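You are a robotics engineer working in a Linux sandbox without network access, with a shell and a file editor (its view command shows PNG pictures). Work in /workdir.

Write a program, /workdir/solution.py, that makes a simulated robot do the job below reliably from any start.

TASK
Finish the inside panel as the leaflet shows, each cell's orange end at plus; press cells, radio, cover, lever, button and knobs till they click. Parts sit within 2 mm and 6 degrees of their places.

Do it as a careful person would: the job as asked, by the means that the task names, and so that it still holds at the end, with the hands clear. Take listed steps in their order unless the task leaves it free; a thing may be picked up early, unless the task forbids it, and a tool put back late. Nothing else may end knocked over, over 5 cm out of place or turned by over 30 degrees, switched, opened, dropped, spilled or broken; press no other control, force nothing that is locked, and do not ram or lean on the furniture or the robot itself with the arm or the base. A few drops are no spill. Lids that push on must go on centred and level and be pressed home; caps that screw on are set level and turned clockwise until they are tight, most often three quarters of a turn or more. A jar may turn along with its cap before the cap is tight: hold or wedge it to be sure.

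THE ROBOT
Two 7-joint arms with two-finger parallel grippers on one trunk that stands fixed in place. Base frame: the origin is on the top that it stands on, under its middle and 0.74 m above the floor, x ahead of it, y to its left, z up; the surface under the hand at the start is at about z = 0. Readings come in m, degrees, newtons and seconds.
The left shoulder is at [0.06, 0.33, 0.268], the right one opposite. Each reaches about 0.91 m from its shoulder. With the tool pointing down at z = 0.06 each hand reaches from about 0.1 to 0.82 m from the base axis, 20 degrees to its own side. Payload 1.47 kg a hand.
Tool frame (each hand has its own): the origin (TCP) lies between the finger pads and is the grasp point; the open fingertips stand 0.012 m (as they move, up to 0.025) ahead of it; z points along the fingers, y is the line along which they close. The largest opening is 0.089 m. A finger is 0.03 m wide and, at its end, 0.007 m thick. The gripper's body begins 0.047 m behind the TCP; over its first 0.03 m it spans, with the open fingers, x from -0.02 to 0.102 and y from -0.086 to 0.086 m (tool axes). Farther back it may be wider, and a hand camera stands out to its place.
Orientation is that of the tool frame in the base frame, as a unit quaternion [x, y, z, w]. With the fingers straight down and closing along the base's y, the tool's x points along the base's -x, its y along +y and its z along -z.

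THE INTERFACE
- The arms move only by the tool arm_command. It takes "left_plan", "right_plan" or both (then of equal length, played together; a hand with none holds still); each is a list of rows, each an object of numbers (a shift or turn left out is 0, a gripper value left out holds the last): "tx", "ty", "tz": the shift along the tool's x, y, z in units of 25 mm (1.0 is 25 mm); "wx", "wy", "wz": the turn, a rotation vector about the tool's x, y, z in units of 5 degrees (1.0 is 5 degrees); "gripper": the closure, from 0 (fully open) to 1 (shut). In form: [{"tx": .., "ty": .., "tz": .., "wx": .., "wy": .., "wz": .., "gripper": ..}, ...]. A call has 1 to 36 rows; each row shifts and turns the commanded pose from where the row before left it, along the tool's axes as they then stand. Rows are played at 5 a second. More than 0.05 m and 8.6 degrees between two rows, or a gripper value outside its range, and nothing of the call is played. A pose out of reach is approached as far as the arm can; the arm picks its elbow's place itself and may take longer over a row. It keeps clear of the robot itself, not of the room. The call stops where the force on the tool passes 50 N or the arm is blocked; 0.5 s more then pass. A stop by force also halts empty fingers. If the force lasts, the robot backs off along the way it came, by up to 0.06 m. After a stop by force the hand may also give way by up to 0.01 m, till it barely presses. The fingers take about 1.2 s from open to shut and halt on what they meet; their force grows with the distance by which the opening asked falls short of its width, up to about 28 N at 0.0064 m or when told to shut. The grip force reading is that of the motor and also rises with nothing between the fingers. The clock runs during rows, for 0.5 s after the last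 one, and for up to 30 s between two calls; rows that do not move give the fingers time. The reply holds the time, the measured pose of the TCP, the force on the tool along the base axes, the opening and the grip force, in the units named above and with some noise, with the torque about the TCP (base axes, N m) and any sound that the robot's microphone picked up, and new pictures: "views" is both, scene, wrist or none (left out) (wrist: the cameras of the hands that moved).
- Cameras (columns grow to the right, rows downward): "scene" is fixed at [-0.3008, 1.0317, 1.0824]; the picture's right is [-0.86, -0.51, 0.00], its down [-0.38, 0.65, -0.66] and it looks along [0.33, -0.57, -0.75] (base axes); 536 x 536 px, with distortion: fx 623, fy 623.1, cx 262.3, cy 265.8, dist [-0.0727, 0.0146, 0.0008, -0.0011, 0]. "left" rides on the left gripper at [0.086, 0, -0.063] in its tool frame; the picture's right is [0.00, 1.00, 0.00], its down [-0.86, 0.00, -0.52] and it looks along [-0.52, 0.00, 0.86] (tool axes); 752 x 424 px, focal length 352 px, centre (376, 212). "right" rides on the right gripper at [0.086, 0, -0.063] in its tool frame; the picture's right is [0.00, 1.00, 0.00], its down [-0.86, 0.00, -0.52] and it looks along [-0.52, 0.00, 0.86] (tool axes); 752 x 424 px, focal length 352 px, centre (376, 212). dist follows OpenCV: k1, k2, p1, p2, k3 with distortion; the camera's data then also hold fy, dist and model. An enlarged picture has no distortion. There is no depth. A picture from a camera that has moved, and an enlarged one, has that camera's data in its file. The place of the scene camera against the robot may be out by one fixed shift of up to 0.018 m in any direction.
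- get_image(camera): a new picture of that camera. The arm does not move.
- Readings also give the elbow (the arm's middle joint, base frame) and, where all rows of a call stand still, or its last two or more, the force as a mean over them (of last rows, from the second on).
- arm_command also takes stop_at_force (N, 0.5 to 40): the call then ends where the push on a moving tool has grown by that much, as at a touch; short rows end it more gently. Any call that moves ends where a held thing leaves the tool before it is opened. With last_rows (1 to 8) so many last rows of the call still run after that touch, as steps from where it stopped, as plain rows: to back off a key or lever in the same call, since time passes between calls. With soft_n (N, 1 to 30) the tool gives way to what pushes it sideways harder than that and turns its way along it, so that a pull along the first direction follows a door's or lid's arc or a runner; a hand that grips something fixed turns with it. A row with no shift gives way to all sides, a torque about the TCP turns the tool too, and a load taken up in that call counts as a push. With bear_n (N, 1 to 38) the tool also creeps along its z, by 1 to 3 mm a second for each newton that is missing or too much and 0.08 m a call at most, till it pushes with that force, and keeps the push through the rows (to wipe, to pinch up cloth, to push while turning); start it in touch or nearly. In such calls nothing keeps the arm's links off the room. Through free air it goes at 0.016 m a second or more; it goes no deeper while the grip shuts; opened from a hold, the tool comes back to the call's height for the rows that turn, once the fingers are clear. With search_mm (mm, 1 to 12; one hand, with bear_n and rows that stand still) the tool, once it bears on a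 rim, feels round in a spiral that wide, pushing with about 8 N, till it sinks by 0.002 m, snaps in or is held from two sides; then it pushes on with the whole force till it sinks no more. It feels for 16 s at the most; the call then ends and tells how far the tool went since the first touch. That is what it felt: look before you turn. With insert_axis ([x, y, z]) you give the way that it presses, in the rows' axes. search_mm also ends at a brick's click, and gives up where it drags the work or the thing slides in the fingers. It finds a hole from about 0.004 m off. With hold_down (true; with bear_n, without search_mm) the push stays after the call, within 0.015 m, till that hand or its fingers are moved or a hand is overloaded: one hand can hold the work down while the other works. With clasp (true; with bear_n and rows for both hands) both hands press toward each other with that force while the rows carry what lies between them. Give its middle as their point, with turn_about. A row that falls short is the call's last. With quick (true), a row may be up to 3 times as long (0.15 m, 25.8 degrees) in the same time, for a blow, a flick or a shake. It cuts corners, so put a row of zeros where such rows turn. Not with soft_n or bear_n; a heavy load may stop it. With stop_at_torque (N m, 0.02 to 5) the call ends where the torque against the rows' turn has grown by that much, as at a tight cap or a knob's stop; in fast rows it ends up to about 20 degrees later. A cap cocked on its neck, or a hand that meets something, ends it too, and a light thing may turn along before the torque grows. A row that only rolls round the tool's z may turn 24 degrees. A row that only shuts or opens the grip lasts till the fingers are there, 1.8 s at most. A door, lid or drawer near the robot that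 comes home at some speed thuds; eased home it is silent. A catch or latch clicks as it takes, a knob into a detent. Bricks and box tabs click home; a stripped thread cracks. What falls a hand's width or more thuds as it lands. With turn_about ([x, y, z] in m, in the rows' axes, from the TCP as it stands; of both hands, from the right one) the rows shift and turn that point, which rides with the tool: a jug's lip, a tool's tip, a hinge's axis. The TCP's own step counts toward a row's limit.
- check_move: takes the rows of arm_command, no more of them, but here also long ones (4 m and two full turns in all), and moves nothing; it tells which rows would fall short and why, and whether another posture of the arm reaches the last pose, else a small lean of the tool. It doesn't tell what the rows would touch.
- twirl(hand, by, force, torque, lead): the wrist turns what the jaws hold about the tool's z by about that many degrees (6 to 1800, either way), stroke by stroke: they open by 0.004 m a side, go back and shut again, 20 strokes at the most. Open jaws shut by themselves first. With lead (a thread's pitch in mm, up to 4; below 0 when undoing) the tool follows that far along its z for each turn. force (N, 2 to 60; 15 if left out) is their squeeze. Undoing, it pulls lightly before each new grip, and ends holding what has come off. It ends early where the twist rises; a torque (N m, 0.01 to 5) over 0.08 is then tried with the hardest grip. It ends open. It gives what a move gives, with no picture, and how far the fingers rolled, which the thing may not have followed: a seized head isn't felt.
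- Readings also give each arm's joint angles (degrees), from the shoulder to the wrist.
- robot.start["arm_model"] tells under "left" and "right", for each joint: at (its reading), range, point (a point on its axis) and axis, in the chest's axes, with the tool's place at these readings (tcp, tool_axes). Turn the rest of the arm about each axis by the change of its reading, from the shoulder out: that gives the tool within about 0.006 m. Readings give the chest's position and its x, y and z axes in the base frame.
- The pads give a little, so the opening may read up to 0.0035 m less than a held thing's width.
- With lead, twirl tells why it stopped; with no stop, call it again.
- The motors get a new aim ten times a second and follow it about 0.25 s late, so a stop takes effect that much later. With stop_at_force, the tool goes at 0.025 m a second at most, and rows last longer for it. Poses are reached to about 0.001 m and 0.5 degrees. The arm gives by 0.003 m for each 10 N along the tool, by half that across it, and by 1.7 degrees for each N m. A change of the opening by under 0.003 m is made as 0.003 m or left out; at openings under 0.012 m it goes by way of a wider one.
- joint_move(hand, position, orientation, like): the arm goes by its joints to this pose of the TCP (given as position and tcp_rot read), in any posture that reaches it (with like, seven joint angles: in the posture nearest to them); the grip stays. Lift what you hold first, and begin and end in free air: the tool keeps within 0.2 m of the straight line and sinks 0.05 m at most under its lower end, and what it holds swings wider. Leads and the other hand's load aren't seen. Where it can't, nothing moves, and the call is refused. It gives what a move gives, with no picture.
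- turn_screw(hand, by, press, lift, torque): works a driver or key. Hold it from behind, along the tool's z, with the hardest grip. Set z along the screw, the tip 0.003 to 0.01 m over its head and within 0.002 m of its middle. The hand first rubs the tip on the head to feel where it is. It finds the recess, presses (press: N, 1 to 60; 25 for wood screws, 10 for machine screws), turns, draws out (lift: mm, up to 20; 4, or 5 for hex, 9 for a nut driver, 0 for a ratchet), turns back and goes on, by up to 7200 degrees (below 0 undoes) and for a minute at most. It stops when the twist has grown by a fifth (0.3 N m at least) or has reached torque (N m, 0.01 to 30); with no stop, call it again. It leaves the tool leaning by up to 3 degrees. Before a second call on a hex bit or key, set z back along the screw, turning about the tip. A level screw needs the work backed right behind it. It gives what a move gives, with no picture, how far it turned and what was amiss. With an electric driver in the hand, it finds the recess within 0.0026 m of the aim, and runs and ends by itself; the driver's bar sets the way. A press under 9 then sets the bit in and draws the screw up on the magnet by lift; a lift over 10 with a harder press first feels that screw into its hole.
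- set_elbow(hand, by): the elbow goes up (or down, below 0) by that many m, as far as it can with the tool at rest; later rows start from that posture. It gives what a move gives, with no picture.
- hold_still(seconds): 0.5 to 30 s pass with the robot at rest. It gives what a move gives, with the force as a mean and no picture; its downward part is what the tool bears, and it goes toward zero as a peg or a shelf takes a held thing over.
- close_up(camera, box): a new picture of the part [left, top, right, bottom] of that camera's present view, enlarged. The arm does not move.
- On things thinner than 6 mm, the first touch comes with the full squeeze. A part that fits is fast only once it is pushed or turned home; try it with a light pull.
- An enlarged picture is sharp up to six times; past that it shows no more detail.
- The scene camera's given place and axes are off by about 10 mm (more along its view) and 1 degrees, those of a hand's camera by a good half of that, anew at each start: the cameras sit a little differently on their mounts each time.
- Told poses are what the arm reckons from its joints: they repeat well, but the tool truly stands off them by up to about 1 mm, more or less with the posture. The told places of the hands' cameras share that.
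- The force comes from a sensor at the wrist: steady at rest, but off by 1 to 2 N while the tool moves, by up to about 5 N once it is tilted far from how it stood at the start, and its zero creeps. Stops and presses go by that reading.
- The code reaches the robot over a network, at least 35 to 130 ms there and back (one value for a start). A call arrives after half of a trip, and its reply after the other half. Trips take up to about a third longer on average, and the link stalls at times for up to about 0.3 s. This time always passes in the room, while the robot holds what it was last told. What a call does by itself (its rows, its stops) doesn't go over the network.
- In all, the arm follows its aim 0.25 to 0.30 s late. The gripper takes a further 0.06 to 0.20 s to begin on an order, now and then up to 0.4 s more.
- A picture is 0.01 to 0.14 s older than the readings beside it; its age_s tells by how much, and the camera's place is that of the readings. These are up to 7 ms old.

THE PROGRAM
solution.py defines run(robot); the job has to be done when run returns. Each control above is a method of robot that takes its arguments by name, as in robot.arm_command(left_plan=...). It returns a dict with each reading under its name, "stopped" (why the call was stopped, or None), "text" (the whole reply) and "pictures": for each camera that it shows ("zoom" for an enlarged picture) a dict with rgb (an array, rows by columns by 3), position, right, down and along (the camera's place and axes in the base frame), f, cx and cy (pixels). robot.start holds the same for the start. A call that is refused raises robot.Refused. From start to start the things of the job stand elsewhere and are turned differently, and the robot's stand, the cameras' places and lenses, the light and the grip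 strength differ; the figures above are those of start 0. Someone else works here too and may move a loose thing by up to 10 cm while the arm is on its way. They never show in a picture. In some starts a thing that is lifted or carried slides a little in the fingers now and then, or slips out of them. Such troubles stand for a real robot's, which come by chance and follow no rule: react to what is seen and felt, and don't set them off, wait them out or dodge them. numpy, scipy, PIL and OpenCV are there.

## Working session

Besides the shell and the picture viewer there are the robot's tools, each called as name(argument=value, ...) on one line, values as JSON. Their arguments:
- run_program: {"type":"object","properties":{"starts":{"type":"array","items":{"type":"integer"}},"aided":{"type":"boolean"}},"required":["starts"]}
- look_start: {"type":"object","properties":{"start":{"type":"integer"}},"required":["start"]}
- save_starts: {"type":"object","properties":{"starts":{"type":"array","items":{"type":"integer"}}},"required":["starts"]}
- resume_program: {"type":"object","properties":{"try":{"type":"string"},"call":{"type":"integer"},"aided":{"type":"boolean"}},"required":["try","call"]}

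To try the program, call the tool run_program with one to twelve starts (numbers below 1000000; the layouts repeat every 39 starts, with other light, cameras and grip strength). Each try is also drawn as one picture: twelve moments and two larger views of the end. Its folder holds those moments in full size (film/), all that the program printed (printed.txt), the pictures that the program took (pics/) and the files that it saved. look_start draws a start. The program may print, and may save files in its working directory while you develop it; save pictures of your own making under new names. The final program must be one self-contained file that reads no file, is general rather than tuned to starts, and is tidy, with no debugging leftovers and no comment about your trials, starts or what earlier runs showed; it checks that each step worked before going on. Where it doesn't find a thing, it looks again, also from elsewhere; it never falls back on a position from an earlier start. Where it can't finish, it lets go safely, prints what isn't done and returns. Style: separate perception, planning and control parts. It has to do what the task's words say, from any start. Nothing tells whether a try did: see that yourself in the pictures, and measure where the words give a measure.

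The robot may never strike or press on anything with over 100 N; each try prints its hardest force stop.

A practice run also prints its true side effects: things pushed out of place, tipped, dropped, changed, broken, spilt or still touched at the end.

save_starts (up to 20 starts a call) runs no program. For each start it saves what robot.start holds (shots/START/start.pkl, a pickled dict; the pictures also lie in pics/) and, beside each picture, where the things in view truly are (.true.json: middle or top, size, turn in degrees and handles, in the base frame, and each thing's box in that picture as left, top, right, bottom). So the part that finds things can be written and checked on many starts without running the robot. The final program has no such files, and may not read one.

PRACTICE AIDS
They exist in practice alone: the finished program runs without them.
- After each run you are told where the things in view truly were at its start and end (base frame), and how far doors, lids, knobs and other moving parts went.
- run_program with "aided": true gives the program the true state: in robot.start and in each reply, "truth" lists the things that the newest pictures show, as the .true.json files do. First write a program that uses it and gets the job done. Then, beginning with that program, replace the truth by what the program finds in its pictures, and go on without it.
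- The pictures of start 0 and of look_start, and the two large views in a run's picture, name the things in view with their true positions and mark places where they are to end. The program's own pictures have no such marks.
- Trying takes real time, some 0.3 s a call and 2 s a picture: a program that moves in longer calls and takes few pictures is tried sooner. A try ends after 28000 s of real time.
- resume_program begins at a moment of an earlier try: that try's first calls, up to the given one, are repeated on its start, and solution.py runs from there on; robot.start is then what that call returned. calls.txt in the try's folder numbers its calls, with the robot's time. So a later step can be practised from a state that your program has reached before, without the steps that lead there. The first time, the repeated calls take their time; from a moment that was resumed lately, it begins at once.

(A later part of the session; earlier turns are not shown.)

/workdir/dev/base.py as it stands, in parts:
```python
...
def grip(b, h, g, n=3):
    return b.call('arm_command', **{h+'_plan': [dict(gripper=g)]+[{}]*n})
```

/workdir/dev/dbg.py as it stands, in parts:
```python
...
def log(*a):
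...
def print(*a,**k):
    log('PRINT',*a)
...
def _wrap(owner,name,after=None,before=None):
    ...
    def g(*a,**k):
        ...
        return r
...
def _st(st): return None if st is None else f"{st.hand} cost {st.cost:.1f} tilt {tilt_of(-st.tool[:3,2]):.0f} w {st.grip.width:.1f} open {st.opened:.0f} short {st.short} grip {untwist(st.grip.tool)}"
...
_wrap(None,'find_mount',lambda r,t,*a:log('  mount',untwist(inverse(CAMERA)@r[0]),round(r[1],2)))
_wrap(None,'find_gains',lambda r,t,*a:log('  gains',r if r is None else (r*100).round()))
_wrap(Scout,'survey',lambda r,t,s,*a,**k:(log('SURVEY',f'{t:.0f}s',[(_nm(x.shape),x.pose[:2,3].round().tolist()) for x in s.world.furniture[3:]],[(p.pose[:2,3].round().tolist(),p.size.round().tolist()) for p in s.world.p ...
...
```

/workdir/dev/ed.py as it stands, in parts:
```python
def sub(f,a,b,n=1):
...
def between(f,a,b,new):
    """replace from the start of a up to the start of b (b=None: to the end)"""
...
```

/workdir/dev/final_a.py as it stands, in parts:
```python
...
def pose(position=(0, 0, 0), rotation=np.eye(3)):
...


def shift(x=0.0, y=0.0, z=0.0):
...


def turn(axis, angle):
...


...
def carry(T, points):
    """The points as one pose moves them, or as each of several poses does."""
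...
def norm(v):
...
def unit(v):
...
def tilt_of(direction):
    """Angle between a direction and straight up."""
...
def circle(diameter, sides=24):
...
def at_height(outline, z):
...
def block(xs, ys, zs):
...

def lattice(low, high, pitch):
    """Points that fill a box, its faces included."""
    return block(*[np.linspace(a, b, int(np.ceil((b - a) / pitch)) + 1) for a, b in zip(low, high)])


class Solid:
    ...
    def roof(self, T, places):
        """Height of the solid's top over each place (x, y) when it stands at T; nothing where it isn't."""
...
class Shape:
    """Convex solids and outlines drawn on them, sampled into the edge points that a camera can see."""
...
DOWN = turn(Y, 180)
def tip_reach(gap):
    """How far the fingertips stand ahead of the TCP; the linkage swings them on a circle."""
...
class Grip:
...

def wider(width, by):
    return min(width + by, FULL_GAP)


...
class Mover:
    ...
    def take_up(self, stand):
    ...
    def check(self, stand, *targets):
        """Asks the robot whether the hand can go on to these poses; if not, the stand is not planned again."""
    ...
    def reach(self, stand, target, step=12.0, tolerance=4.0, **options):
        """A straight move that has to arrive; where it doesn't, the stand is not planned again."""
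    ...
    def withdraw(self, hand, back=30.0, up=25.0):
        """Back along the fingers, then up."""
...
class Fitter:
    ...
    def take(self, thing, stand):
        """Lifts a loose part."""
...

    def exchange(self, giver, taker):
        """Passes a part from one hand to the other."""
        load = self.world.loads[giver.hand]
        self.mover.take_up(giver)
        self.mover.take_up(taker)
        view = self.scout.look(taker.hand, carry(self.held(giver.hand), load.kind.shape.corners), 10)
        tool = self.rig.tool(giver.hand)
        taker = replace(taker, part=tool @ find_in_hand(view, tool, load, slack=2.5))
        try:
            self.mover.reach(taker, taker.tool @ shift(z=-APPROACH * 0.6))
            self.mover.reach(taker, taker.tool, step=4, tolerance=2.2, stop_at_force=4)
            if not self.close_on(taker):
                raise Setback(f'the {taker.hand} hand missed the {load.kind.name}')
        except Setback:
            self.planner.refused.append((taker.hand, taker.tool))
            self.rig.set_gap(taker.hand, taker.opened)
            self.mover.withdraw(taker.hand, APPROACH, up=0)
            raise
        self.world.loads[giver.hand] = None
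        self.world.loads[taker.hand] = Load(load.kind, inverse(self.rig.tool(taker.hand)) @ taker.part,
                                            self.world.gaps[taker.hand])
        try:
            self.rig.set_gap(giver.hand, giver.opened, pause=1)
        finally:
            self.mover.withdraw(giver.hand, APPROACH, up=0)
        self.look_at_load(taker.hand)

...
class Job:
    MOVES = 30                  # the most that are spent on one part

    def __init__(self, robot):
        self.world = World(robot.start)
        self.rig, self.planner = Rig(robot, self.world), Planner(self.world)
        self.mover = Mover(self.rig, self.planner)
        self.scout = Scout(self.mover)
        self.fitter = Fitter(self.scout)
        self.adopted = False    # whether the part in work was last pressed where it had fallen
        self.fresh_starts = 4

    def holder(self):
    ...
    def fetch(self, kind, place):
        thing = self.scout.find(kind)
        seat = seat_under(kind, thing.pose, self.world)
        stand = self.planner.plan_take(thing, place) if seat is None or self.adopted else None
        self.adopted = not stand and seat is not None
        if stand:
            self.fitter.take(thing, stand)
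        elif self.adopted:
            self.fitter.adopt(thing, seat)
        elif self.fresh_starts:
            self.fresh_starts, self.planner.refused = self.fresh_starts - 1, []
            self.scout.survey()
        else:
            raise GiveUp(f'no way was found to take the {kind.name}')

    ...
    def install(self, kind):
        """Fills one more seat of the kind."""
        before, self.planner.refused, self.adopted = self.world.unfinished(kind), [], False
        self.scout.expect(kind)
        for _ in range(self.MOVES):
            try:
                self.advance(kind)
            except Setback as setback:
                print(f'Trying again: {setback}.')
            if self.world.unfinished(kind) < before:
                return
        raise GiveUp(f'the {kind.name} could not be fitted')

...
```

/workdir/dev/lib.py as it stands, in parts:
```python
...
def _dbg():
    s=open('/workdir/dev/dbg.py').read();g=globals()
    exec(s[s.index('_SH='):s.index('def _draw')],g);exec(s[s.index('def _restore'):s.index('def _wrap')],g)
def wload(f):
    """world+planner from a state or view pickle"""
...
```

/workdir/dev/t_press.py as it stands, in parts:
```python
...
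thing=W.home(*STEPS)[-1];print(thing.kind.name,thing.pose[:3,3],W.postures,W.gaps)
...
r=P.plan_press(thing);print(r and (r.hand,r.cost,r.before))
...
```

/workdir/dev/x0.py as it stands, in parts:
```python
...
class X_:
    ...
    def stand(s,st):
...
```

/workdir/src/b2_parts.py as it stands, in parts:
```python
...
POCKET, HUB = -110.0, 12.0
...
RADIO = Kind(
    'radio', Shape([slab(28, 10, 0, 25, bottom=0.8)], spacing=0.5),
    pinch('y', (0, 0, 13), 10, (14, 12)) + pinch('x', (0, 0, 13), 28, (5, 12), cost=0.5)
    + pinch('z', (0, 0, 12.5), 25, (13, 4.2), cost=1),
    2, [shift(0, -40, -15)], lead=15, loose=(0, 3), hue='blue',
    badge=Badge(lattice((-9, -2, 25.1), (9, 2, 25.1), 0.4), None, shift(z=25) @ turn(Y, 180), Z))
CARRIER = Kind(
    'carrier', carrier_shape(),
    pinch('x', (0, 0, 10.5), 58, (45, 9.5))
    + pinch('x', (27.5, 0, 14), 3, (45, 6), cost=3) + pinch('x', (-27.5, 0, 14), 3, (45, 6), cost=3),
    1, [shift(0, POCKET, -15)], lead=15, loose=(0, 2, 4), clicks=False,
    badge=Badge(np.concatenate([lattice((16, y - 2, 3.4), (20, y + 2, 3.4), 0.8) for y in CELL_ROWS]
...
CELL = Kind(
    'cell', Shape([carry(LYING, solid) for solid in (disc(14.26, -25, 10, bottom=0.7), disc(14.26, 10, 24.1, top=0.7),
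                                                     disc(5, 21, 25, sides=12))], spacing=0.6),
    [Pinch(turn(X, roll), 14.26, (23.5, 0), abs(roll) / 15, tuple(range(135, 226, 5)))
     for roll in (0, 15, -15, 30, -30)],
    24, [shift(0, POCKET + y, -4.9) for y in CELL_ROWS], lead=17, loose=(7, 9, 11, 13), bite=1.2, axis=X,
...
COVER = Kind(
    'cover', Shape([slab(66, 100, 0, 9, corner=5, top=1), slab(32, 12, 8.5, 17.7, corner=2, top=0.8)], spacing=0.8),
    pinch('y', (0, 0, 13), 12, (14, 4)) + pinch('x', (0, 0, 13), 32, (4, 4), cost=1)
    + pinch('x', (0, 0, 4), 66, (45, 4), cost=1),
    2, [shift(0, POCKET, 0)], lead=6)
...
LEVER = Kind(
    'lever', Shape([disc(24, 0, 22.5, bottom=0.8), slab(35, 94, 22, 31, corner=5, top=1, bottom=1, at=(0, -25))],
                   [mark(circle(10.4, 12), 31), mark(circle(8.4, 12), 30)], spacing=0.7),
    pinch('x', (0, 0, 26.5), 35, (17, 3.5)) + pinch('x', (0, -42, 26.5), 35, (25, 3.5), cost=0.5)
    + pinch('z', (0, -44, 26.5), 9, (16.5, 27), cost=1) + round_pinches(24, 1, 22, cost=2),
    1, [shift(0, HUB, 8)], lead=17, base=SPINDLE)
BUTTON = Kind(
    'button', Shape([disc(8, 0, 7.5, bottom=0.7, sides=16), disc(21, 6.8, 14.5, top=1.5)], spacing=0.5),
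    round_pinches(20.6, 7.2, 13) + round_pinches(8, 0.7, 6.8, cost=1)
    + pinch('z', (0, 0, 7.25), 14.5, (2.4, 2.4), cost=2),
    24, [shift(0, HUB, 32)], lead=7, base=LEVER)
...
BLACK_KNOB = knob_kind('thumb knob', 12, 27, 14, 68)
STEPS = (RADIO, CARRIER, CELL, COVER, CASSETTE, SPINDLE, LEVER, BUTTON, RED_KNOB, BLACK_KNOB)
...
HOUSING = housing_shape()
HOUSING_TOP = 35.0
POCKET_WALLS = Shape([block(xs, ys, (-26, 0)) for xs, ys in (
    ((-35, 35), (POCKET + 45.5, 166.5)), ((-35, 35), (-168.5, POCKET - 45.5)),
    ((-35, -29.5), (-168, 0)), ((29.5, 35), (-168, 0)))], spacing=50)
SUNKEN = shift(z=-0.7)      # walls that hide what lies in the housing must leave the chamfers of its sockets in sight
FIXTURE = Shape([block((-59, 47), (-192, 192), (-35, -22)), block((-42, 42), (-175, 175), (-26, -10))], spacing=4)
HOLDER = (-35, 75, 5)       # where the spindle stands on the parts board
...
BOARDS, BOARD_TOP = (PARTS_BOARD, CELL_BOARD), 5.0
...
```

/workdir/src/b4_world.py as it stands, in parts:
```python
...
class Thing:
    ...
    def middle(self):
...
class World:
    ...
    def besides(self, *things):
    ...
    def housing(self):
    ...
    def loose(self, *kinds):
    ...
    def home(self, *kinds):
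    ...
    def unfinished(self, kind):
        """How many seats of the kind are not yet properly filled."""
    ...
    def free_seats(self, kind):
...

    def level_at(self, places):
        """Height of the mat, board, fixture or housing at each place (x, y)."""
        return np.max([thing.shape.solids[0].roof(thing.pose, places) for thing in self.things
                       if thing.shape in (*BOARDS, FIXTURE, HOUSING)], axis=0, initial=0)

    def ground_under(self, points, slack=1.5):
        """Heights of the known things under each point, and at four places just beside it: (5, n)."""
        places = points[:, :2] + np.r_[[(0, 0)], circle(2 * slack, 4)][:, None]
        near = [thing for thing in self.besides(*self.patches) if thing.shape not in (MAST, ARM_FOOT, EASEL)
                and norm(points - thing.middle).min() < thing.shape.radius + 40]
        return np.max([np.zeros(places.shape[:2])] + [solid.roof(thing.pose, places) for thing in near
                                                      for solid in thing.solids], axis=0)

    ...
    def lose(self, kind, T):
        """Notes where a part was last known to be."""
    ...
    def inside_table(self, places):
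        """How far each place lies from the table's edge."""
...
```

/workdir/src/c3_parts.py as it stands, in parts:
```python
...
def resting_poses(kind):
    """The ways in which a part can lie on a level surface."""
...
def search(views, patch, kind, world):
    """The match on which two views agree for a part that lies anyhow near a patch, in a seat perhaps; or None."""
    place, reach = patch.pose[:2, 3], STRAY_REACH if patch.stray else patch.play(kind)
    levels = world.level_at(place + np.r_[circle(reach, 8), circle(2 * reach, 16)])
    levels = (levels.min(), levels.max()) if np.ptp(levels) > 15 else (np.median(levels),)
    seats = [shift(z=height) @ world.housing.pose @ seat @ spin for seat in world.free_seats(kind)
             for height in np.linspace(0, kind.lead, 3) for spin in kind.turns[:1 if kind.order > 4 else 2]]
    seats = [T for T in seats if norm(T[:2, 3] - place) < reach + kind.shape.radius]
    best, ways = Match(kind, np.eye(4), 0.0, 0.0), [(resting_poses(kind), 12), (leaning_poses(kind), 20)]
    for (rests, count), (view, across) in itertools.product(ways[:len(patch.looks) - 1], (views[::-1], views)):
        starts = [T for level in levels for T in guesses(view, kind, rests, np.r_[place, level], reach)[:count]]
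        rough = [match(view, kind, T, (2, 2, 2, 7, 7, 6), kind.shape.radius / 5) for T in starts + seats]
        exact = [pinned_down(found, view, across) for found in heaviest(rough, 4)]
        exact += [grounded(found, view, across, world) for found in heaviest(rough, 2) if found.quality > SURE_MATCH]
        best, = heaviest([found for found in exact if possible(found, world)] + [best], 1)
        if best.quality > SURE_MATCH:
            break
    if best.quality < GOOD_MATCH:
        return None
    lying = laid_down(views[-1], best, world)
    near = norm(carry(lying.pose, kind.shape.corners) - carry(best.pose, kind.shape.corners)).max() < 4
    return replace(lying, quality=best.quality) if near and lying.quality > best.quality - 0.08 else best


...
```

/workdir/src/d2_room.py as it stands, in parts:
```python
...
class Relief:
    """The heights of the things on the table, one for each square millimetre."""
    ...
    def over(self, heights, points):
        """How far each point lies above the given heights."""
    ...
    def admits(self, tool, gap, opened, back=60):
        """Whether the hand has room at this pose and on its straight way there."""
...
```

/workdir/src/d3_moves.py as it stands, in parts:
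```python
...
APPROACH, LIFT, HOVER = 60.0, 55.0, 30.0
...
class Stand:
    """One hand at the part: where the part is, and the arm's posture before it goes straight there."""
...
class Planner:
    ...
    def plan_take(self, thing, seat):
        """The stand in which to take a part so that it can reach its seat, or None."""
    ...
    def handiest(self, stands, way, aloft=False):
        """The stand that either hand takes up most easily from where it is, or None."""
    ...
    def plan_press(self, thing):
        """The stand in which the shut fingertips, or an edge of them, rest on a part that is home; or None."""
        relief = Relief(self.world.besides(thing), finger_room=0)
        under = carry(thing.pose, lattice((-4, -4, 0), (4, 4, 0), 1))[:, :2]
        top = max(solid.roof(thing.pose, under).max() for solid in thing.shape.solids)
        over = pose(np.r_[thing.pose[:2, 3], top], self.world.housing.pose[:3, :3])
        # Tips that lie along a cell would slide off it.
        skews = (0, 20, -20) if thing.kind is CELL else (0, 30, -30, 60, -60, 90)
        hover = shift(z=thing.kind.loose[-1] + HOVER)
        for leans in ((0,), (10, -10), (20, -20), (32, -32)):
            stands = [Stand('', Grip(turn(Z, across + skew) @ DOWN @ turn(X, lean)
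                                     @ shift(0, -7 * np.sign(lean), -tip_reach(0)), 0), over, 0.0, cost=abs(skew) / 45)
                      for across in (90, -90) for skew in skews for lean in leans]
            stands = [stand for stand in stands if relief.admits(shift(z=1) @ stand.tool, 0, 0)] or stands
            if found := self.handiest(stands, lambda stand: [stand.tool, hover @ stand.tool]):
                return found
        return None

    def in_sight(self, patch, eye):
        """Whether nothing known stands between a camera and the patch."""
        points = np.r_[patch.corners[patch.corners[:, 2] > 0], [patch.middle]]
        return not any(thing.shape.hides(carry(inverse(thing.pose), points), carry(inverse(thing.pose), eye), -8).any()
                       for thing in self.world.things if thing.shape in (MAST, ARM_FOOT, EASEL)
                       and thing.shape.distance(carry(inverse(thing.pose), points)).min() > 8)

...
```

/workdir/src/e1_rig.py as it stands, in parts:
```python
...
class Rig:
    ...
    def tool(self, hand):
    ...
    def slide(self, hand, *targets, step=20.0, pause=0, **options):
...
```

View /workdir/dev/m1.png

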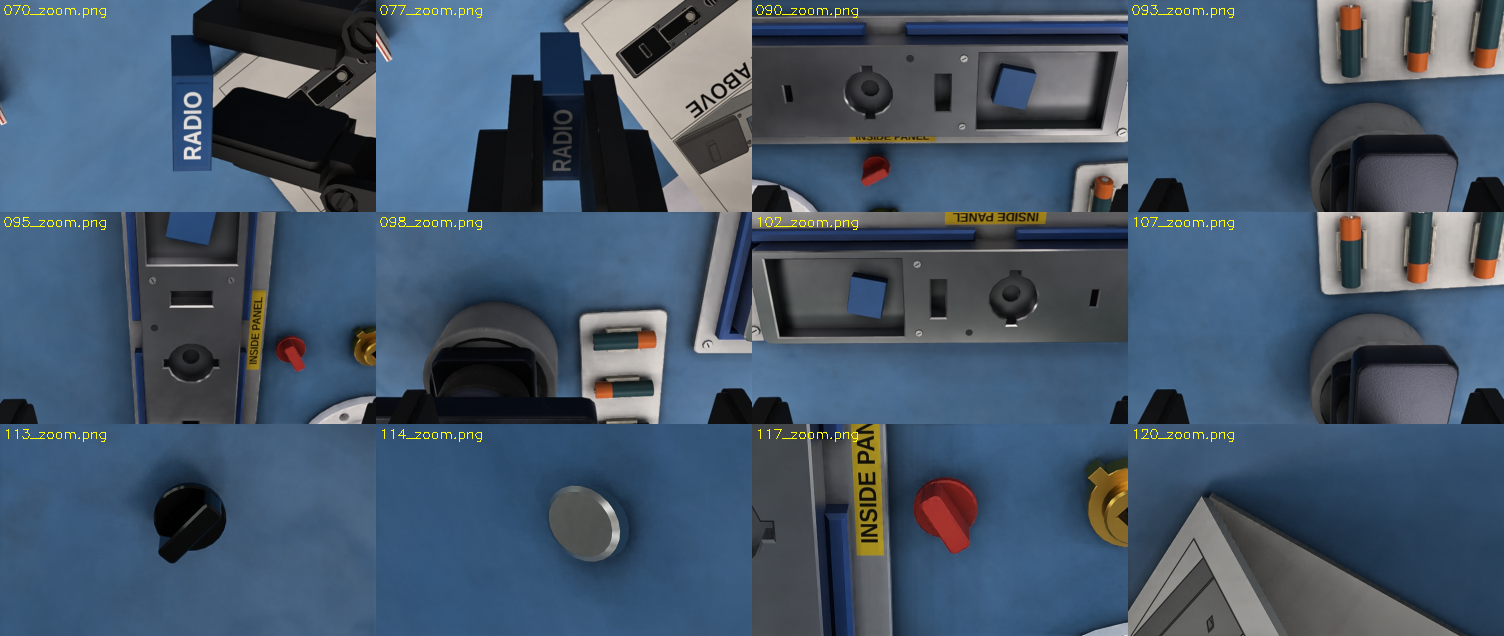

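```bash
cd /workdir && cat > /tmp/e.py <<'E'
exec(open('/workdir/dev/ed.py').read())
sub('a_',"def lattice(low","""def fence(outer, inner, zs):
    \"\"\"Four blocks that fill the room between two rectangles, each given by its ranges of x and y.\"\"\"
    (xs, ys), (inner_xs, inner_ys) = outer, inner
    return [block(xs, ends, zs) for ends in zip(ys, inner_ys)] + [block(sides, ys, zs) for sides in zip(xs, inner_xs)]


def lattice(low""")
between('b2',"POCKET_WALLS = Shape(","SUNKEN =","""HOUSING_PLAN, POCKET_PLAN = ((-35, 35), (-168.5, 166.5)), ((-29.5, 29.5), (POCKET - 45.5, POCKET + 45.5))
POCKET_WALLS = Shape(fence(HOUSING_PLAN, POCKET_PLAN, (-26, 0)) + [block(*POCKET_PLAN, (-26, -15))], spacing=50)
""")
sub('b2',"FIXTURE = Shape([block((-59, 47), (-192, 192), (-35, -22)), block((-42, 42), (-175, 175), (-26, -10))], spacing=4)",
"FIXTURE = Shape([block((-59, 47), (-192, 192), (-35, -22))]\n                + fence(((-42, 42), (-175, 175)), HOUSING_PLAN, (-26, -10)), spacing=4)")
between('b4',"    def level_at(self","    def ground_under","""    def level_at(self, places):
        \"\"\"Height at each place (x, y) of the broad surface there, on which a part can lie.\"\"\"
        plates = [thing for thing in self.things if thing.shape in (*BOARDS, FIXTURE)] + self.home(CARRIER, COVER)
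        solids = [(thing.solids[0], thing) for thing in plates]
        solids += [(solid, thing) for thing in self.things if thing.shape is HOUSING for solid in thing.solids]
        return np.max([solid.roof(thing.pose, places) for solid, thing in solids], axis=0, initial=0)

""")
sub('c3',"""    levels = (levels.min(), levels.max()) if np.ptp(levels) > 15 else (np.median(levels),)
""","""    inner = np.median(levels[:8])
    levels = [inner] + [level for level in (levels.min(), levels.max()) if abs(level - inner) > 12]
""")
sub('d1',"def wider(width, by):","""def fingertips(heading, lean=0, nod=0):
    \"\"\"The shut fingertips resting on the origin; if they lean to a side or nod, by their lowest edge.\"\"\"
    edge = shift(13.5 * np.sign(nod), -7 * np.sign(lean), -tip_reach(0))
    return Grip(turn(Z, heading) @ DOWN @ turn(X, lean) @ turn(Y, nod) @ edge, 0)


def wider(width, by):""")
between('d3',"            stands = [Stand('', Grip(turn(Z, across + skew)","                      for across in","""            stands = [Stand('', fingertips(across + skew, lean), over, 0.0, cost=abs(skew) / 45)
""")
sub('d3',"    def in_sight(self","""    def ways_out(self, thing, relief):
        \"\"\"Level shifts along which a part can slide to a freer place, the best first.\"\"\"
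        points, world = carry(thing.pose, thing.kind.probes), self.world
        around = points[::5, None] + at_height(np.r_[circle(20, 8), circle(50, 8)], 0)
        posts = np.array([np.zeros(3)] + [arm.foot for arm in world.arms.values()])

        def caught(points):
            return (relief.over(relief.heights, points) < -2).mean()

        def unease(move):
            place = thing.middle + move
            return (4 * caught(around + move) + np.maximum(0, 240 - norm(place - posts)).sum() / 100
                    + max(0, 90 - world.inside_table([place])[0]) / 50 + norm(move) / 400)

        moves = [move for way in (6, 12, 22, 40, 70) for move in at_height(circle(2 * way, 16), 0)
                 if max(caught(points + step) for step in np.linspace(0, move, 12)) < caught(points) + 0.01]
        return sorted((move for move in moves if unease(move) < unease(np.zeros(3)) - 0.05), key=unease)

    def plan_drag(self, thing):
        \"\"\"A stand with the fingertips on a hemmed-in part and the shift that draws it into the open; or None.\"\"\"
        relief = Relief(self.world.besides(thing), finger_room=1)
        spots = thing.middle + lattice((-48, -48, 0), (48, 48, 0), 4)
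        tops = np.max([solid.roof(thing.pose, spots[:, :2] + np.r_[[(0, 0)], circle(7, 8)][:, None])
                       for solid in thing.solids], axis=0)
        spots[:, 2] = tops[0]
        spots = spots[(np.ptp(tops, axis=0) < 3.5) & (tops[0] > 0)]
        tilts = [(0, 0)] + [tilt for angle in (15, -15, 30, -30) for tilt in ((angle, 0), (0, angle))]
        for move in self.ways_out(thing, relief)[:12]:
            ahead = thing.middle + unit(move) * thing.shape.radius / 3
            leading = spots[np.argsort(norm((spots - ahead)[:, :2]))[:25:12]]
            stands = [Stand('', fingertips(heading, *tilt), shift(*spot), 0.0, cost=norm(tilt) / 10 + k)
                      for k, spot in enumerate(leading) for heading in range(0, 360, 30) for tilt in tilts]
            stands = [stand for stand in stands
                      if all(relief.admits(shift(*share * move) @ stand.tool, 0, 0) for share in (0, 0.5, 1))]
            if found := self.handiest(stands, lambda stand: [
                    stand.tool, shift(*move) @ stand.tool, stand.tool @ shift(z=-APPROACH)]):
                return found, move
        return None

    def in_sight(self""")
sub('e4',"    def exchange(self","""    def drag(self, thing, stand, move):
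        \"\"\"Draws a loose part along with the shut fingertips resting lightly on it.\"\"\"
        hand = stand.hand
        self.mover.take_up(stand)
        self.mover.check(stand, stand.tool, shift(*move) @ stand.tool)
        self.mover.reach(stand, stand.tool @ shift(z=-15))
        self.rig.slide(hand, stand.tool @ shift(z=4), step=1.5, stop_at_force=3)
        pressed = self.rig.tool(hand) @ shift(z=1.5)
        self.rig.slide(hand, pressed, shift(*move) @ pressed, step=5, stop_at_force=15)
        self.world.things.remove(thing)
        self.world.lose(thing.kind, shift(*(self.rig.tool(hand) - pressed)[:2, 3]) @ thing.pose)
        self.mover.withdraw(hand, APPROACH, up=0)

    def exchange(self""")
sub('f_',"""    MOVES = 30                  # the most that are spent on one part
""","""    MOVES = 30                  # the most that are spent on one part
    CRAMPED = 30.0              # from this cost on, a part is drawn into the open before it is taken
""")
sub('f_',"        self.fresh_starts = 4\n","        self.drags, self.fresh_starts = 0, 4\n")
sub('f_',"""        if stand:
            self.fitter.take(thing, stand)
""","""        cramped = seat is None and self.drags < 3 and (not stand or stand.cost > self.CRAMPED)
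        if cramped and (way_out := self.planner.plan_drag(thing)):
            self.drags += 1
            self.fitter.drag(thing, *way_out)
        elif stand:
            self.fitter.take(thing, stand)
""")
sub('f_',"        before, self.planner.refused, self.adopted = self.world.unfinished(kind), [], False\n","        before = self.world.unfinished(kind)\n        self.planner.refused, self.adopted, self.drags = [], False, 0\n")
s=open('dev/dbg.py').read()
s=s.replace("_wrap(None,'find_gains'","_wrap(Planner,'plan_drag',lambda r,t,s,th:log('  plan_drag',f'{t:.0f}s',th.middle,r and (_st(r[0]),r[0].part[:3,3],r[1])))\n_wrap(None,'find_gains'")
open('dev/dbg.py','w').write(s)
E
python3 /tmp/e.py && cat > dev/t_drag.py <<'E'
exec(open('/workdir/dev/lib.py').read())
def last_state(run,pat):
    L=open(f'runs/{run}/log.txt',errors='ignore').read().splitlines()
    n=[int(l.split()[0][1:]) for l in L if pat in l][0]
    return sorted(f for f in glob.glob(f'runs/{run}/[sv]*.pkl') if int(os.path.basename(f)[1:5])>=n)
def show(W,P,th):
    t=time.time();r=P.plan_drag(th)
    print(th.kind.name,th.middle,'tilt',round(float(tilt_of(th.pose[:3,2]))),'->',r and (r[0].hand,round(r[0].cost,1),round(float(tilt_of(-r[0].tool[:3,2]))),r[0].part[:3,3],r[1]),f'{time.time()-t:.0f}s',flush=True)
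    if r:
        th.pose=shift(*r[1])@th.pose;b=P.plan_take(th,W.housing.pose@W.free_seats(th.kind)[0]);print('   then take',b and (b.hand,round(b.cost,1),round(float(tilt_of(-b.tool[:3,2])))))
W,P,v,d=wload('runs/029_start147/v0314_pre_lever.pkl');W.postures=wload('runs/029_start147/s0303.pkl')[0].postures;show(W,P,W.loose(LEVER)[0])
for run,kind in(('029_start127',BUTTON),('031_start175',CELL),('032_start180',BLACK_KNOB)):
    for f in last_state(run,'plan_take') [::-1]:
        if os.path.basename(f)[0]!='s': continue
        W,P=wload(f)[:2]
        if W.loose(kind): P.refused=[];print(f);show(W,P,W.loose(kind)[0]);break
W,P=wload('runs/029_start147/s0303.pkl');W.things=W.besides(*W.home(*STEPS))
for at,yaw in(((0,20),4),((0,30),0),((14,30),0),((10,25),40),((0,0),45)):
    th=Thing(RADIO.shape,W.housing.pose@shift(at[0],POCKET+at[1],-15)@turn(Z,yaw)@resting_poses(RADIO)[0],RADIO);W.things.append(th)
    b=P.plan_take(th,W.housing.pose@RADIO.seats[0]);print(at,yaw,th.middle,W.level_at(th.middle[None,:2]),'take',b and (b.hand,round(b.cost,1),b.grip.width,b.opened,round(float(tilt_of(-b.tool[:3,2])))))
    if not b or b.cost>30: show(W,P,th)
    W.things.remove(th)
E
OMP_NUM_THREADS=1 timeout 560 python3 dev/t_drag.py
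```

```text
lever [ 47.32 217.44   9.89] tilt 20 -> ('left', np.float64(4.5), 30, array([ 63.32, 213.44,  30.1 ]), array([ 64.67, -26.79,   0.  ])) 3s
   then take ('right', np.float64(8.6), 20)
runs/029_start127/s0737.pkl
button [ 244.28 -114.49   50.53] tilt 93 -> None 0s
runs/031_start175/s0242.pkl
cell [ 240.75 -556.84   12.11] tilt 0 -> None 0s
runs/032_start180/s0418.pkl
thumb knob [170.27 317.77  12.94] tilt 0 -> ('left', np.float64(7.4), 30, array([170.27, 317.77,  25.94]), array([ -0., -70.,   0.])) 1s
   then take ('right', np.float64(13.1), 15)
(0, 20) 4 [ 270.45 -239.58   25.  ] [20.] take ('right', np.float64(20.9), 28, 37, 30)
(0, 30) 0 [ 270.44 -229.58   25.  ] [20.] take ('right', np.float64(20.3), 28, 42, 30)
(14, 30) 0 [ 284.44 -229.57   25.  ] [20.] take None
radio [ 284.44 -229.57   25.  ] tilt 90 -> ('left', np.float64(1.2), 0, array([ 284.44, -237.57,   30.  ]), array([ -0., -22.,   0.])) 1s
   then take ('left', np.float64(5.5), 15)
(10, 25) 40 [ 280.45 -234.57   25.  ] [20.] take ('left', np.float64(9.3), 25, 30, 30)
(0, 0) 45 [ 270.46 -259.58   25.  ] [20.] take ('left', np.float64(6.4), 28, 33, 0)
```

```bash
cd /workdir && ls && wc -l src/*.py && awk 'length>120' src/*.py | head && cat dev/build.sh && cat dev/lg.sh
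```

```text
__pycache__
dev
log.txt
pics
runs
shots
solution.py
src
start0
   197 src/a_geometry.py
    57 src/b1_hand.py
   194 src/b2_parts.py
   106 src/b3_arm.py
   152 src/b4_world.py
   191 src/c1_fit.py
   142 src/c2_chart.py
   302 src/c3_parts.py
    74 src/d1_grips.py
   214 src/d2_room.py
   340 src/d3_moves.py
   129 src/e1_rig.py
    64 src/e2_mover.py
   229 src/e3_scout.py
   201 src/e4_fitter.py
    99 src/f_job.py
  2691 total
#!/bin/bash
# usage: build.sh [extra dev files]  -> solution.py
cd /workdir
python3 - "$@" <<'PY'
import glob,sys
parts=[open(f).read().rstrip('\n') for f in sorted(glob.glob('src/*.py'))+sys.argv[1:]]
open('solution.py','w').write('\n\n\n'.join(parts)+'\n')
PY
python3 -m py_compile solution.py && wc -l solution.py
#!/bin/bash
# usage: lg.sh rundir [from call] [to call] [all]  -> condensed log
awk -v a=${2:-0} -v b=${3:-99999} -v all=${4:-0} '{n=substr($1,2)+0; if(n>=a&&n<=b){ if(all|| $0 !~ /\]     [lr] / || $0 ~ /stopped|snap|thud/) print substr($0,1,210)}}' /workdir/runs/$1/log.txt | uniq | awk '!(seen[$0]++>1)'
```

```bash
cd /workdir && cat src/f_job.py && cat dev/dbg.py
```

```text
# ======================================================================================
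# The job
# ======================================================================================

class Job:
    MOVES = 30                  # the most that are spent on one part
    CRAMPED = 30.0              # from this cost on, a part is drawn into the open before it is taken

    def __init__(self, robot):
        self.world = World(robot.start)
        self.rig, self.planner = Rig(robot, self.world), Planner(self.world)
        self.mover = Mover(self.rig, self.planner)
        self.scout = Scout(self.mover)
        self.fitter = Fitter(self.scout)
        self.adopted = False    # whether the part in work was last pressed where it had fallen
        self.drags, self.fresh_starts = 0, 4

    def holder(self):
        return next((hand for hand, load in self.world.loads.items() if load), None)

    def get_bearings(self):
        for hand in OTHER:
            tool = self.rig.tool(hand)
            self.rig.slide(hand, shift(z=max(0, 330 - tool[2, 3])) @ tool, step=40)
        for _ in range(3):
            self.scout.survey()
            if self.world.housing and self.world.with_shape(EASEL):
                return
        if not self.world.housing:
            raise GiveUp('the housing is nowhere to be seen')

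    def fetch(self, kind, place):
        thing = self.scout.find(kind)
        seat = seat_under(kind, thing.pose, self.world)
        stand = self.planner.plan_take(thing, place) if seat is None or self.adopted else None
        self.adopted = not stand and seat is not None
        cramped = seat is None and self.drags < 3 and (not stand or stand.cost > self.CRAMPED)
        if cramped and (way_out := self.planner.plan_drag(thing)):
            self.drags += 1
            self.fitter.drag(thing, *way_out)
        elif stand:
            self.fitter.take(thing, stand)
        elif self.adopted:
            self.fitter.adopt(thing, seat)
        elif self.fresh_starts:
            self.fresh_starts, self.planner.refused = self.fresh_starts - 1, []
            self.scout.survey()
        else:
            raise GiveUp(f'no way was found to take the {kind.name}')

    def advance(self, kind):
        """The next move that brings a part nearer to its seat."""
        if proud := [thing for thing in self.world.home(kind) if thing.proud]:
            return self.fitter.press(proud[0])
        hand, place = self.holder(), self.world.housing.pose @ self.world.free_seats(kind)[0]
        if not hand:
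            return self.fetch(kind, place)
        self.scout.expect(kind)
        if self.world.loads[hand].sound:
            if stand := self.planner.plan_put(hand, place):
                return self.fitter.insert(stand)
            if stands := self.planner.plan_exchange(hand, place):
                return self.fitter.exchange(*stands)
        return self.fitter.set_down(hand)

    def install(self, kind):
        """Fills one more seat of the kind."""
        before = self.world.unfinished(kind)
        self.planner.refused, self.adopted, self.drags = [], False, 0
        self.scout.expect(kind)
        for _ in range(self.MOVES):
            try:
                self.advance(kind)
            except Setback as setback:
                print(f'Trying again: {setback}.')
            if self.world.unfinished(kind) < before:
                return
        raise GiveUp(f'the {kind.name} could not be fitted')

    def finish(self):
        """Leaves the hands empty and clear."""
        for step in (lambda: self.holder() and self.fitter.set_down(self.holder()), self.mover.park) * 2:
            with contextlib.suppress(Setback):
                step()


def run(robot):
    job = Job(robot)
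    try:
        job.get_bearings()
        for kind in STEPS:
            while job.world.unfinished(kind):
                job.install(kind)
        print('All parts are fitted.')
    except Exception as reason:
        missing = [kind.name for kind in STEPS if job.world.unfinished(kind)]
        print(f'Stopped, as {reason}. Not fitted: {", ".join(missing)}.')
    finally:
        job.finish()
# ---- debugging hooks (dev only) ----
import pickle,time,builtins,traceback,os
np.set_printoptions(precision=1,suppress=True,linewidth=200,legacy='1.25')
_LOG=open('log.txt','w');_S={'n':0,'job':None,'calls':0}
def log(*a):
    j=_S['job'];builtins.print(f"[{_S['calls']} {j.rig.readings.get('clock') if j else 0}]",*a,file=_LOG,flush=True)
def print(*a,**k):
    log('PRINT',*a)
    if str(a[0]).startswith('Trying'): _S['again']=_S.get('again',0)+1
    else: builtins.print(f"[{_S['calls']}, {_S.get('again',0)} retries]",*a,flush=True)
_SH={k.name:k.shape for k in STEPS}|dict(HOUSING=HOUSING,FIXTURE=FIXTURE,EASEL=EASEL,PARTS_BOARD=PARTS_BOARD,CELL_BOARD=CELL_BOARD,MAST=MAST,ARM_FOOT=ARM_FOOT,POCKET_WALLS=POCKET_WALLS,PEGS=PEGS,AHEAD=AHEAD)
_KD={k.name:k for k in STEPS}
def _nm(s): return next((k for k,v in _SH.items() if v is s),None)
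def _draw(view,shape,T,im=None,col=(0,255,0)):
    if im is None: im=(255*(view.rgb/255.)**.6).astype(np.uint8)[:,:,::-1].copy()
    i,rim=shape.seen_from(carry(inverse(T),view.eye));P=carry(T,shape.points[i]);P=P[~view.blocked(P)]
    for u in view.project(P).round().astype(int):
        if 0<=u[0]<im.shape[1] and 0<=u[1]<im.shape[0]: im[u[1],u[0]]=col
    return im
def _save(tag,view,items,extra=None):
    im=None
    for (shape,T),c in zip(items,((0,255,0),(0,0,255),(255,0,255))): im=_draw(view,shape,T,im,c)
    if im is None: im=(255*(view.rgb/255.)**.6).astype(np.uint8)[:,:,::-1].copy()
    name=f"v{_S['calls']:04d}_{tag}".replace(' ','_');cv2.imwrite(name+'.jpg',im,[1,92])
    bl=[(_nm(s) or ('finger',float(s.high[1])),T) for s,T in view.blockers]
    pickle.dump(dict(rgb=cv2.imencode('.png',view.rgb)[1],gains=view.gains,tool=view.tool,pose=view.pose,focal=view.focal,centre=view.centre,blockers=bl,foreign=None if view.foreign is None else cv2.imencode('.png',np.nan_to_num(view.foreign*200,nan=255).astype(np.uint8))[1],taken=None if view.taken is None else cv2.imencode('.png',view.taken.astype(np.uint8))[1],items=[(_nm(s),T) for s,T in items],state=_state(),extra=extra),open(name+'.pkl','wb'))
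def _state():
    j=_S['job'];W=j.world
    return dict(things=[('patch',t.pose,t.size,t.hues,t.looks,t.shape.high-t.shape.low,t.suspect and t.suspect.name,t.stray) if isinstance(t,Patch) else (_nm(t.shape),t.pose,t.seat,t.leaning,t.proud) for t in W.things],table=W.table,
        loads={h:l and (l.kind.name,l.in_tool,l.width,l.sound) for h,l in W.loads.items()},mounts=j.rig.mounts,gains=j.rig.gains,ms=j.scout.mount_support,postures=dict(W.postures),gaps=dict(W.gaps),surveys=j.scout.surveys,refused=j.planner.refused)
def _restore(W,s):
    W.things=[]
    for t in s['things']:
        if t[0]=='patch': p=Patch(t[1],t[5][:2],t[3]);p.looks=t[4];p.suspect,p.stray=(_KD.get(t[6]),t[7]) if len(t)>7 else (None,False);W.things.append(p)
        else: W.things.append(Thing(_SH[t[0]],t[1],_KD.get(t[0]),*t[2:]))
    W.table=s['table'];W.loads={h:l and Load(_KD[l[0]],*l[1:]) for h,l in s['loads'].items()}
def _wrap(owner,name,after=None,before=None):
    f=getattr(owner,name) if owner else globals()[name]
    def g(*a,**k):
        if before: before(*a,**k)
        t=time.process_time();r=f(*a,**k)
        if after: after(r,time.process_time()-t,*a,**k)
        return r
    setattr(owner,name,g) if owner else globals().__setitem__(name,g)
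_note=Rig.note
def _n(s,reply):
    _note(s,reply)
    if _S['job']: _S['calls']+=1
Rig.note=_n
_call=Rig.call
def _c(s,control,aims=(),**a):
    try: r=_call(s,control,aims,**a)
    except Setback as e: log('  !!',control,e);raise
    if control in('get_image','close_up'): return r
    h=a.get('hand') or ('left' if 'left_plan' in a else 'right');rows=a.get(h+'_plan',[])
    what=control if control!='arm_command' else (f"grip {rows[0]['gripper']:.2f}" if 'gripper' in rows[0] else f"rows{len(rows)} "+' '.join(f'{k}={v}' for k,v in a.items() if not k.endswith('plan') and k!='insert_axis'))
    log('   ',h[0],what,'p',s.tool(h)[:3,3],'e',s.tool(h)[:3,3]-s.aims[h][:3,3],'gap',round(s.world.gaps[h],1),'F',s.force(h),(r['stopped'] or '')[:(90 if 'stop_at_force' not in a else 18)],r.get('heard') or '',(r['stopped'] or '')[90:300] if 'search_mm' in a or 'stop_at_force' not in a else '')
    return r
Rig.call=_c
def _cs(r,t,*a):
    _S['calls']+=CHECKS_COUNT
    if not r: log('  cannot slide')
CHECKS_COUNT=1
_wrap(Rig,'can_slide',_cs)
def _st(st): return None if st is None else f"{st.hand} cost {st.cost:.1f} tilt {tilt_of(-st.tool[:3,2]):.0f} w {st.grip.width:.1f} open {st.opened:.0f} short {st.short} grip {untwist(st.grip.tool)}"
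for _name in('plan_take','plan_put','plan_set_down','plan_press','plan_look'):
    _wrap(Planner,_name,lambda r,t,*a,_name=_name,**k:log(' ',_name,f'{t:.0f}s',_st(r)))
_wrap(Planner,'plan_exchange',lambda r,t,*a:log('  plan_exchange',f'{t:.0f}s',r and (_st(r[0]),_st(r[1]),r[0].part[:3,3])))
_wrap(None,'find_mount',lambda r,t,*a:log('  mount',untwist(inverse(CAMERA)@r[0]),round(r[1],2)))
_wrap(Planner,'plan_drag',lambda r,t,s,th:log('  plan_drag',f'{t:.0f}s',th.middle,r and (_st(r[0]),r[0].part[:3,3],r[1])))
_wrap(None,'find_gains',lambda r,t,*a:log('  gains',r if r is None else (r*100).round()))
_wrap(Scout,'survey',lambda r,t,s,*a,**k:(log('SURVEY',f'{t:.0f}s',[(_nm(x.shape),x.pose[:2,3].round().tolist()) for x in s.world.furniture[3:]],[(p.pose[:2,3].round().tolist(),p.size.round().tolist()) for p in s.world.patches])))
def _rec(r,t,view,patch,kinds,furn):
    log('  recognise',f'{t:.0f}s',patch.pose[:2,3],patch.size,[k.name for k in kinds],'->',r and (r.kind.name,round(r.quality,2),r.leaning,carry(r.pose,r.kind.shape.middle),round(float(tilt_of(r.pose[:3,2]))),r.kind.badge and round(float(badge_evidence(view,r.kind,r.pose)),1)))
    _save('rec_'+(r.kind.name if r else 'none'),view,[(r.kind.shape,r.pose)] if r else [],dict(patch=(patch.pose,patch.size,patch.hues),kinds=[k.name for k in kinds]))
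_wrap(None,'recognise',_rec)
def _sea(r,t,views,patch,kind,world):
    log('  search',f'{t:.0f}s',patch.pose[:3,3],patch.size,kind.name,'->',r and (round(r.quality,2),carry(r.pose,r.kind.shape.middle),round(float(tilt_of(r.pose[:3,2]))),kind.badge and [round(float(badge_evidence(v,kind,r.pose)),1) for v in views]))
    for k,v in enumerate(views): _save(f'sea{k}_'+kind.name,v,[(kind.shape,r.pose)] if r else [],dict(patch=(patch.pose,patch.size,patch.hues,patch.stray,len(patch.looks)),kind=kind.name))
_wrap(None,'search',_sea)
_wrap(Scout,'look_round',lambda r,t,s,h,p:log('  look round',p in s.world.things,[(q.pose[:2,3].round().tolist(),q.size.round().tolist()) for q in s.world.patches if q.stray]))
def _conf(r,t,view,thing):
    m=match(view,thing.kind,thing.pose if r is None else r,(.1,)*6,.3)
    log('  confirm',thing.kind.name,None if r is None else untwist(inverse(shift(*thing.middle))@r@inverse(thing.pose)@shift(*thing.middle)),round(m.quality,2),r is not None and carry(r,thing.shape.middle));_save('pre_'+thing.kind.name,view,[(thing.shape,thing.pose if r is None else r)],dict(pose=thing.pose,leaning=thing.leaning))
_wrap(None,'confirm',_conf)
def _inh(r,t,view,tool,load,slack=1):
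    f=fit_shape([(view,load.kind.shape)],tool@r,(.05,)*6,reach=.3);c=shift(z=20)
    log('  in hand',load.kind.name,untwist(inverse(c)@r@inverse(load.in_tool)@c),'sup',round(f.support,2),round(f.outline,2));_save('in_'+load.kind.name,view,[(load.kind.shape,tool@r)],dict(tool=tool,in_tool=load.in_tool,width=load.width,slack=slack))
_wrap(None,'find_in_hand',_inh)
def _sock(r,t,views,housing,seat,base=None):
    f=[round(fit_shape([(v,HOUSING)],r[0],(.02,)*6,reach=.3).support,2) for v in views]
    log('  socket housing moved',untwist(inverse(housing@seat)@r[0]@seat),'sup',f,'base',untwist(inverse(r[0]@seat)@r[1]),'at',r[1][:3,3])
    for k,v in enumerate(views): _save(f'sock{k}',v,[(HOUSING,r[0])],dict(housing=housing,seat=seat))
_wrap(None,'find_socket',_sock)
_wrap(Fitter,'lower',lambda r,t,*a:log('  lowered to',round(r,2)))
_wrap(Fitter,'press',lambda r,t,s,thing:log('  pressed; clicks',s.rig.clicks-s.earlier_clicks))
def _adv(s,kind):
    log('ADVANCE',kind.name);pickle.dump(_state(),open(f"s{_S['calls']:04d}.pkl",'wb'))
_wrap(Job,'advance',before=_adv)
_init=Job.__init__
def _i(s,robot):
    if RESUME and 'arm_model' not in robot.start: robot.start.update({k:v for k,v in pickle.load(open('/workdir/shots/0/start.pkl','rb')).items() if k not in robot.start})
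    _init(s,robot);_S['job']=s
Job.__init__=_i
RESUME=None
if os.path.exists('/workdir/dev/resume.txt'):
    RESUME=open('/workdir/dev/resume.txt').read().strip() or None
if RESUME:
    def _gb(s):
        st=pickle.load(open(RESUME,'rb'));_restore(s.world,st);s.rig.mounts=st['mounts'];s.rig.gains=st.get('gains',s.rig.gains);s.scout.mount_support=st['ms'];s.scout.surveys=st['surveys'];_S['calls']=int(RESUME[-8:-4])
    Job.get_bearings=_gb
_run=run
def run(robot):
    t=time.time()
    try: _run(robot)
    except BaseException: log(traceback.format_exc());raise
    finally: print('end clock',_S['job'].rig.readings.get('clock'),'cpu',round(time.process_time()),'wall',round(time.time()-t))
```

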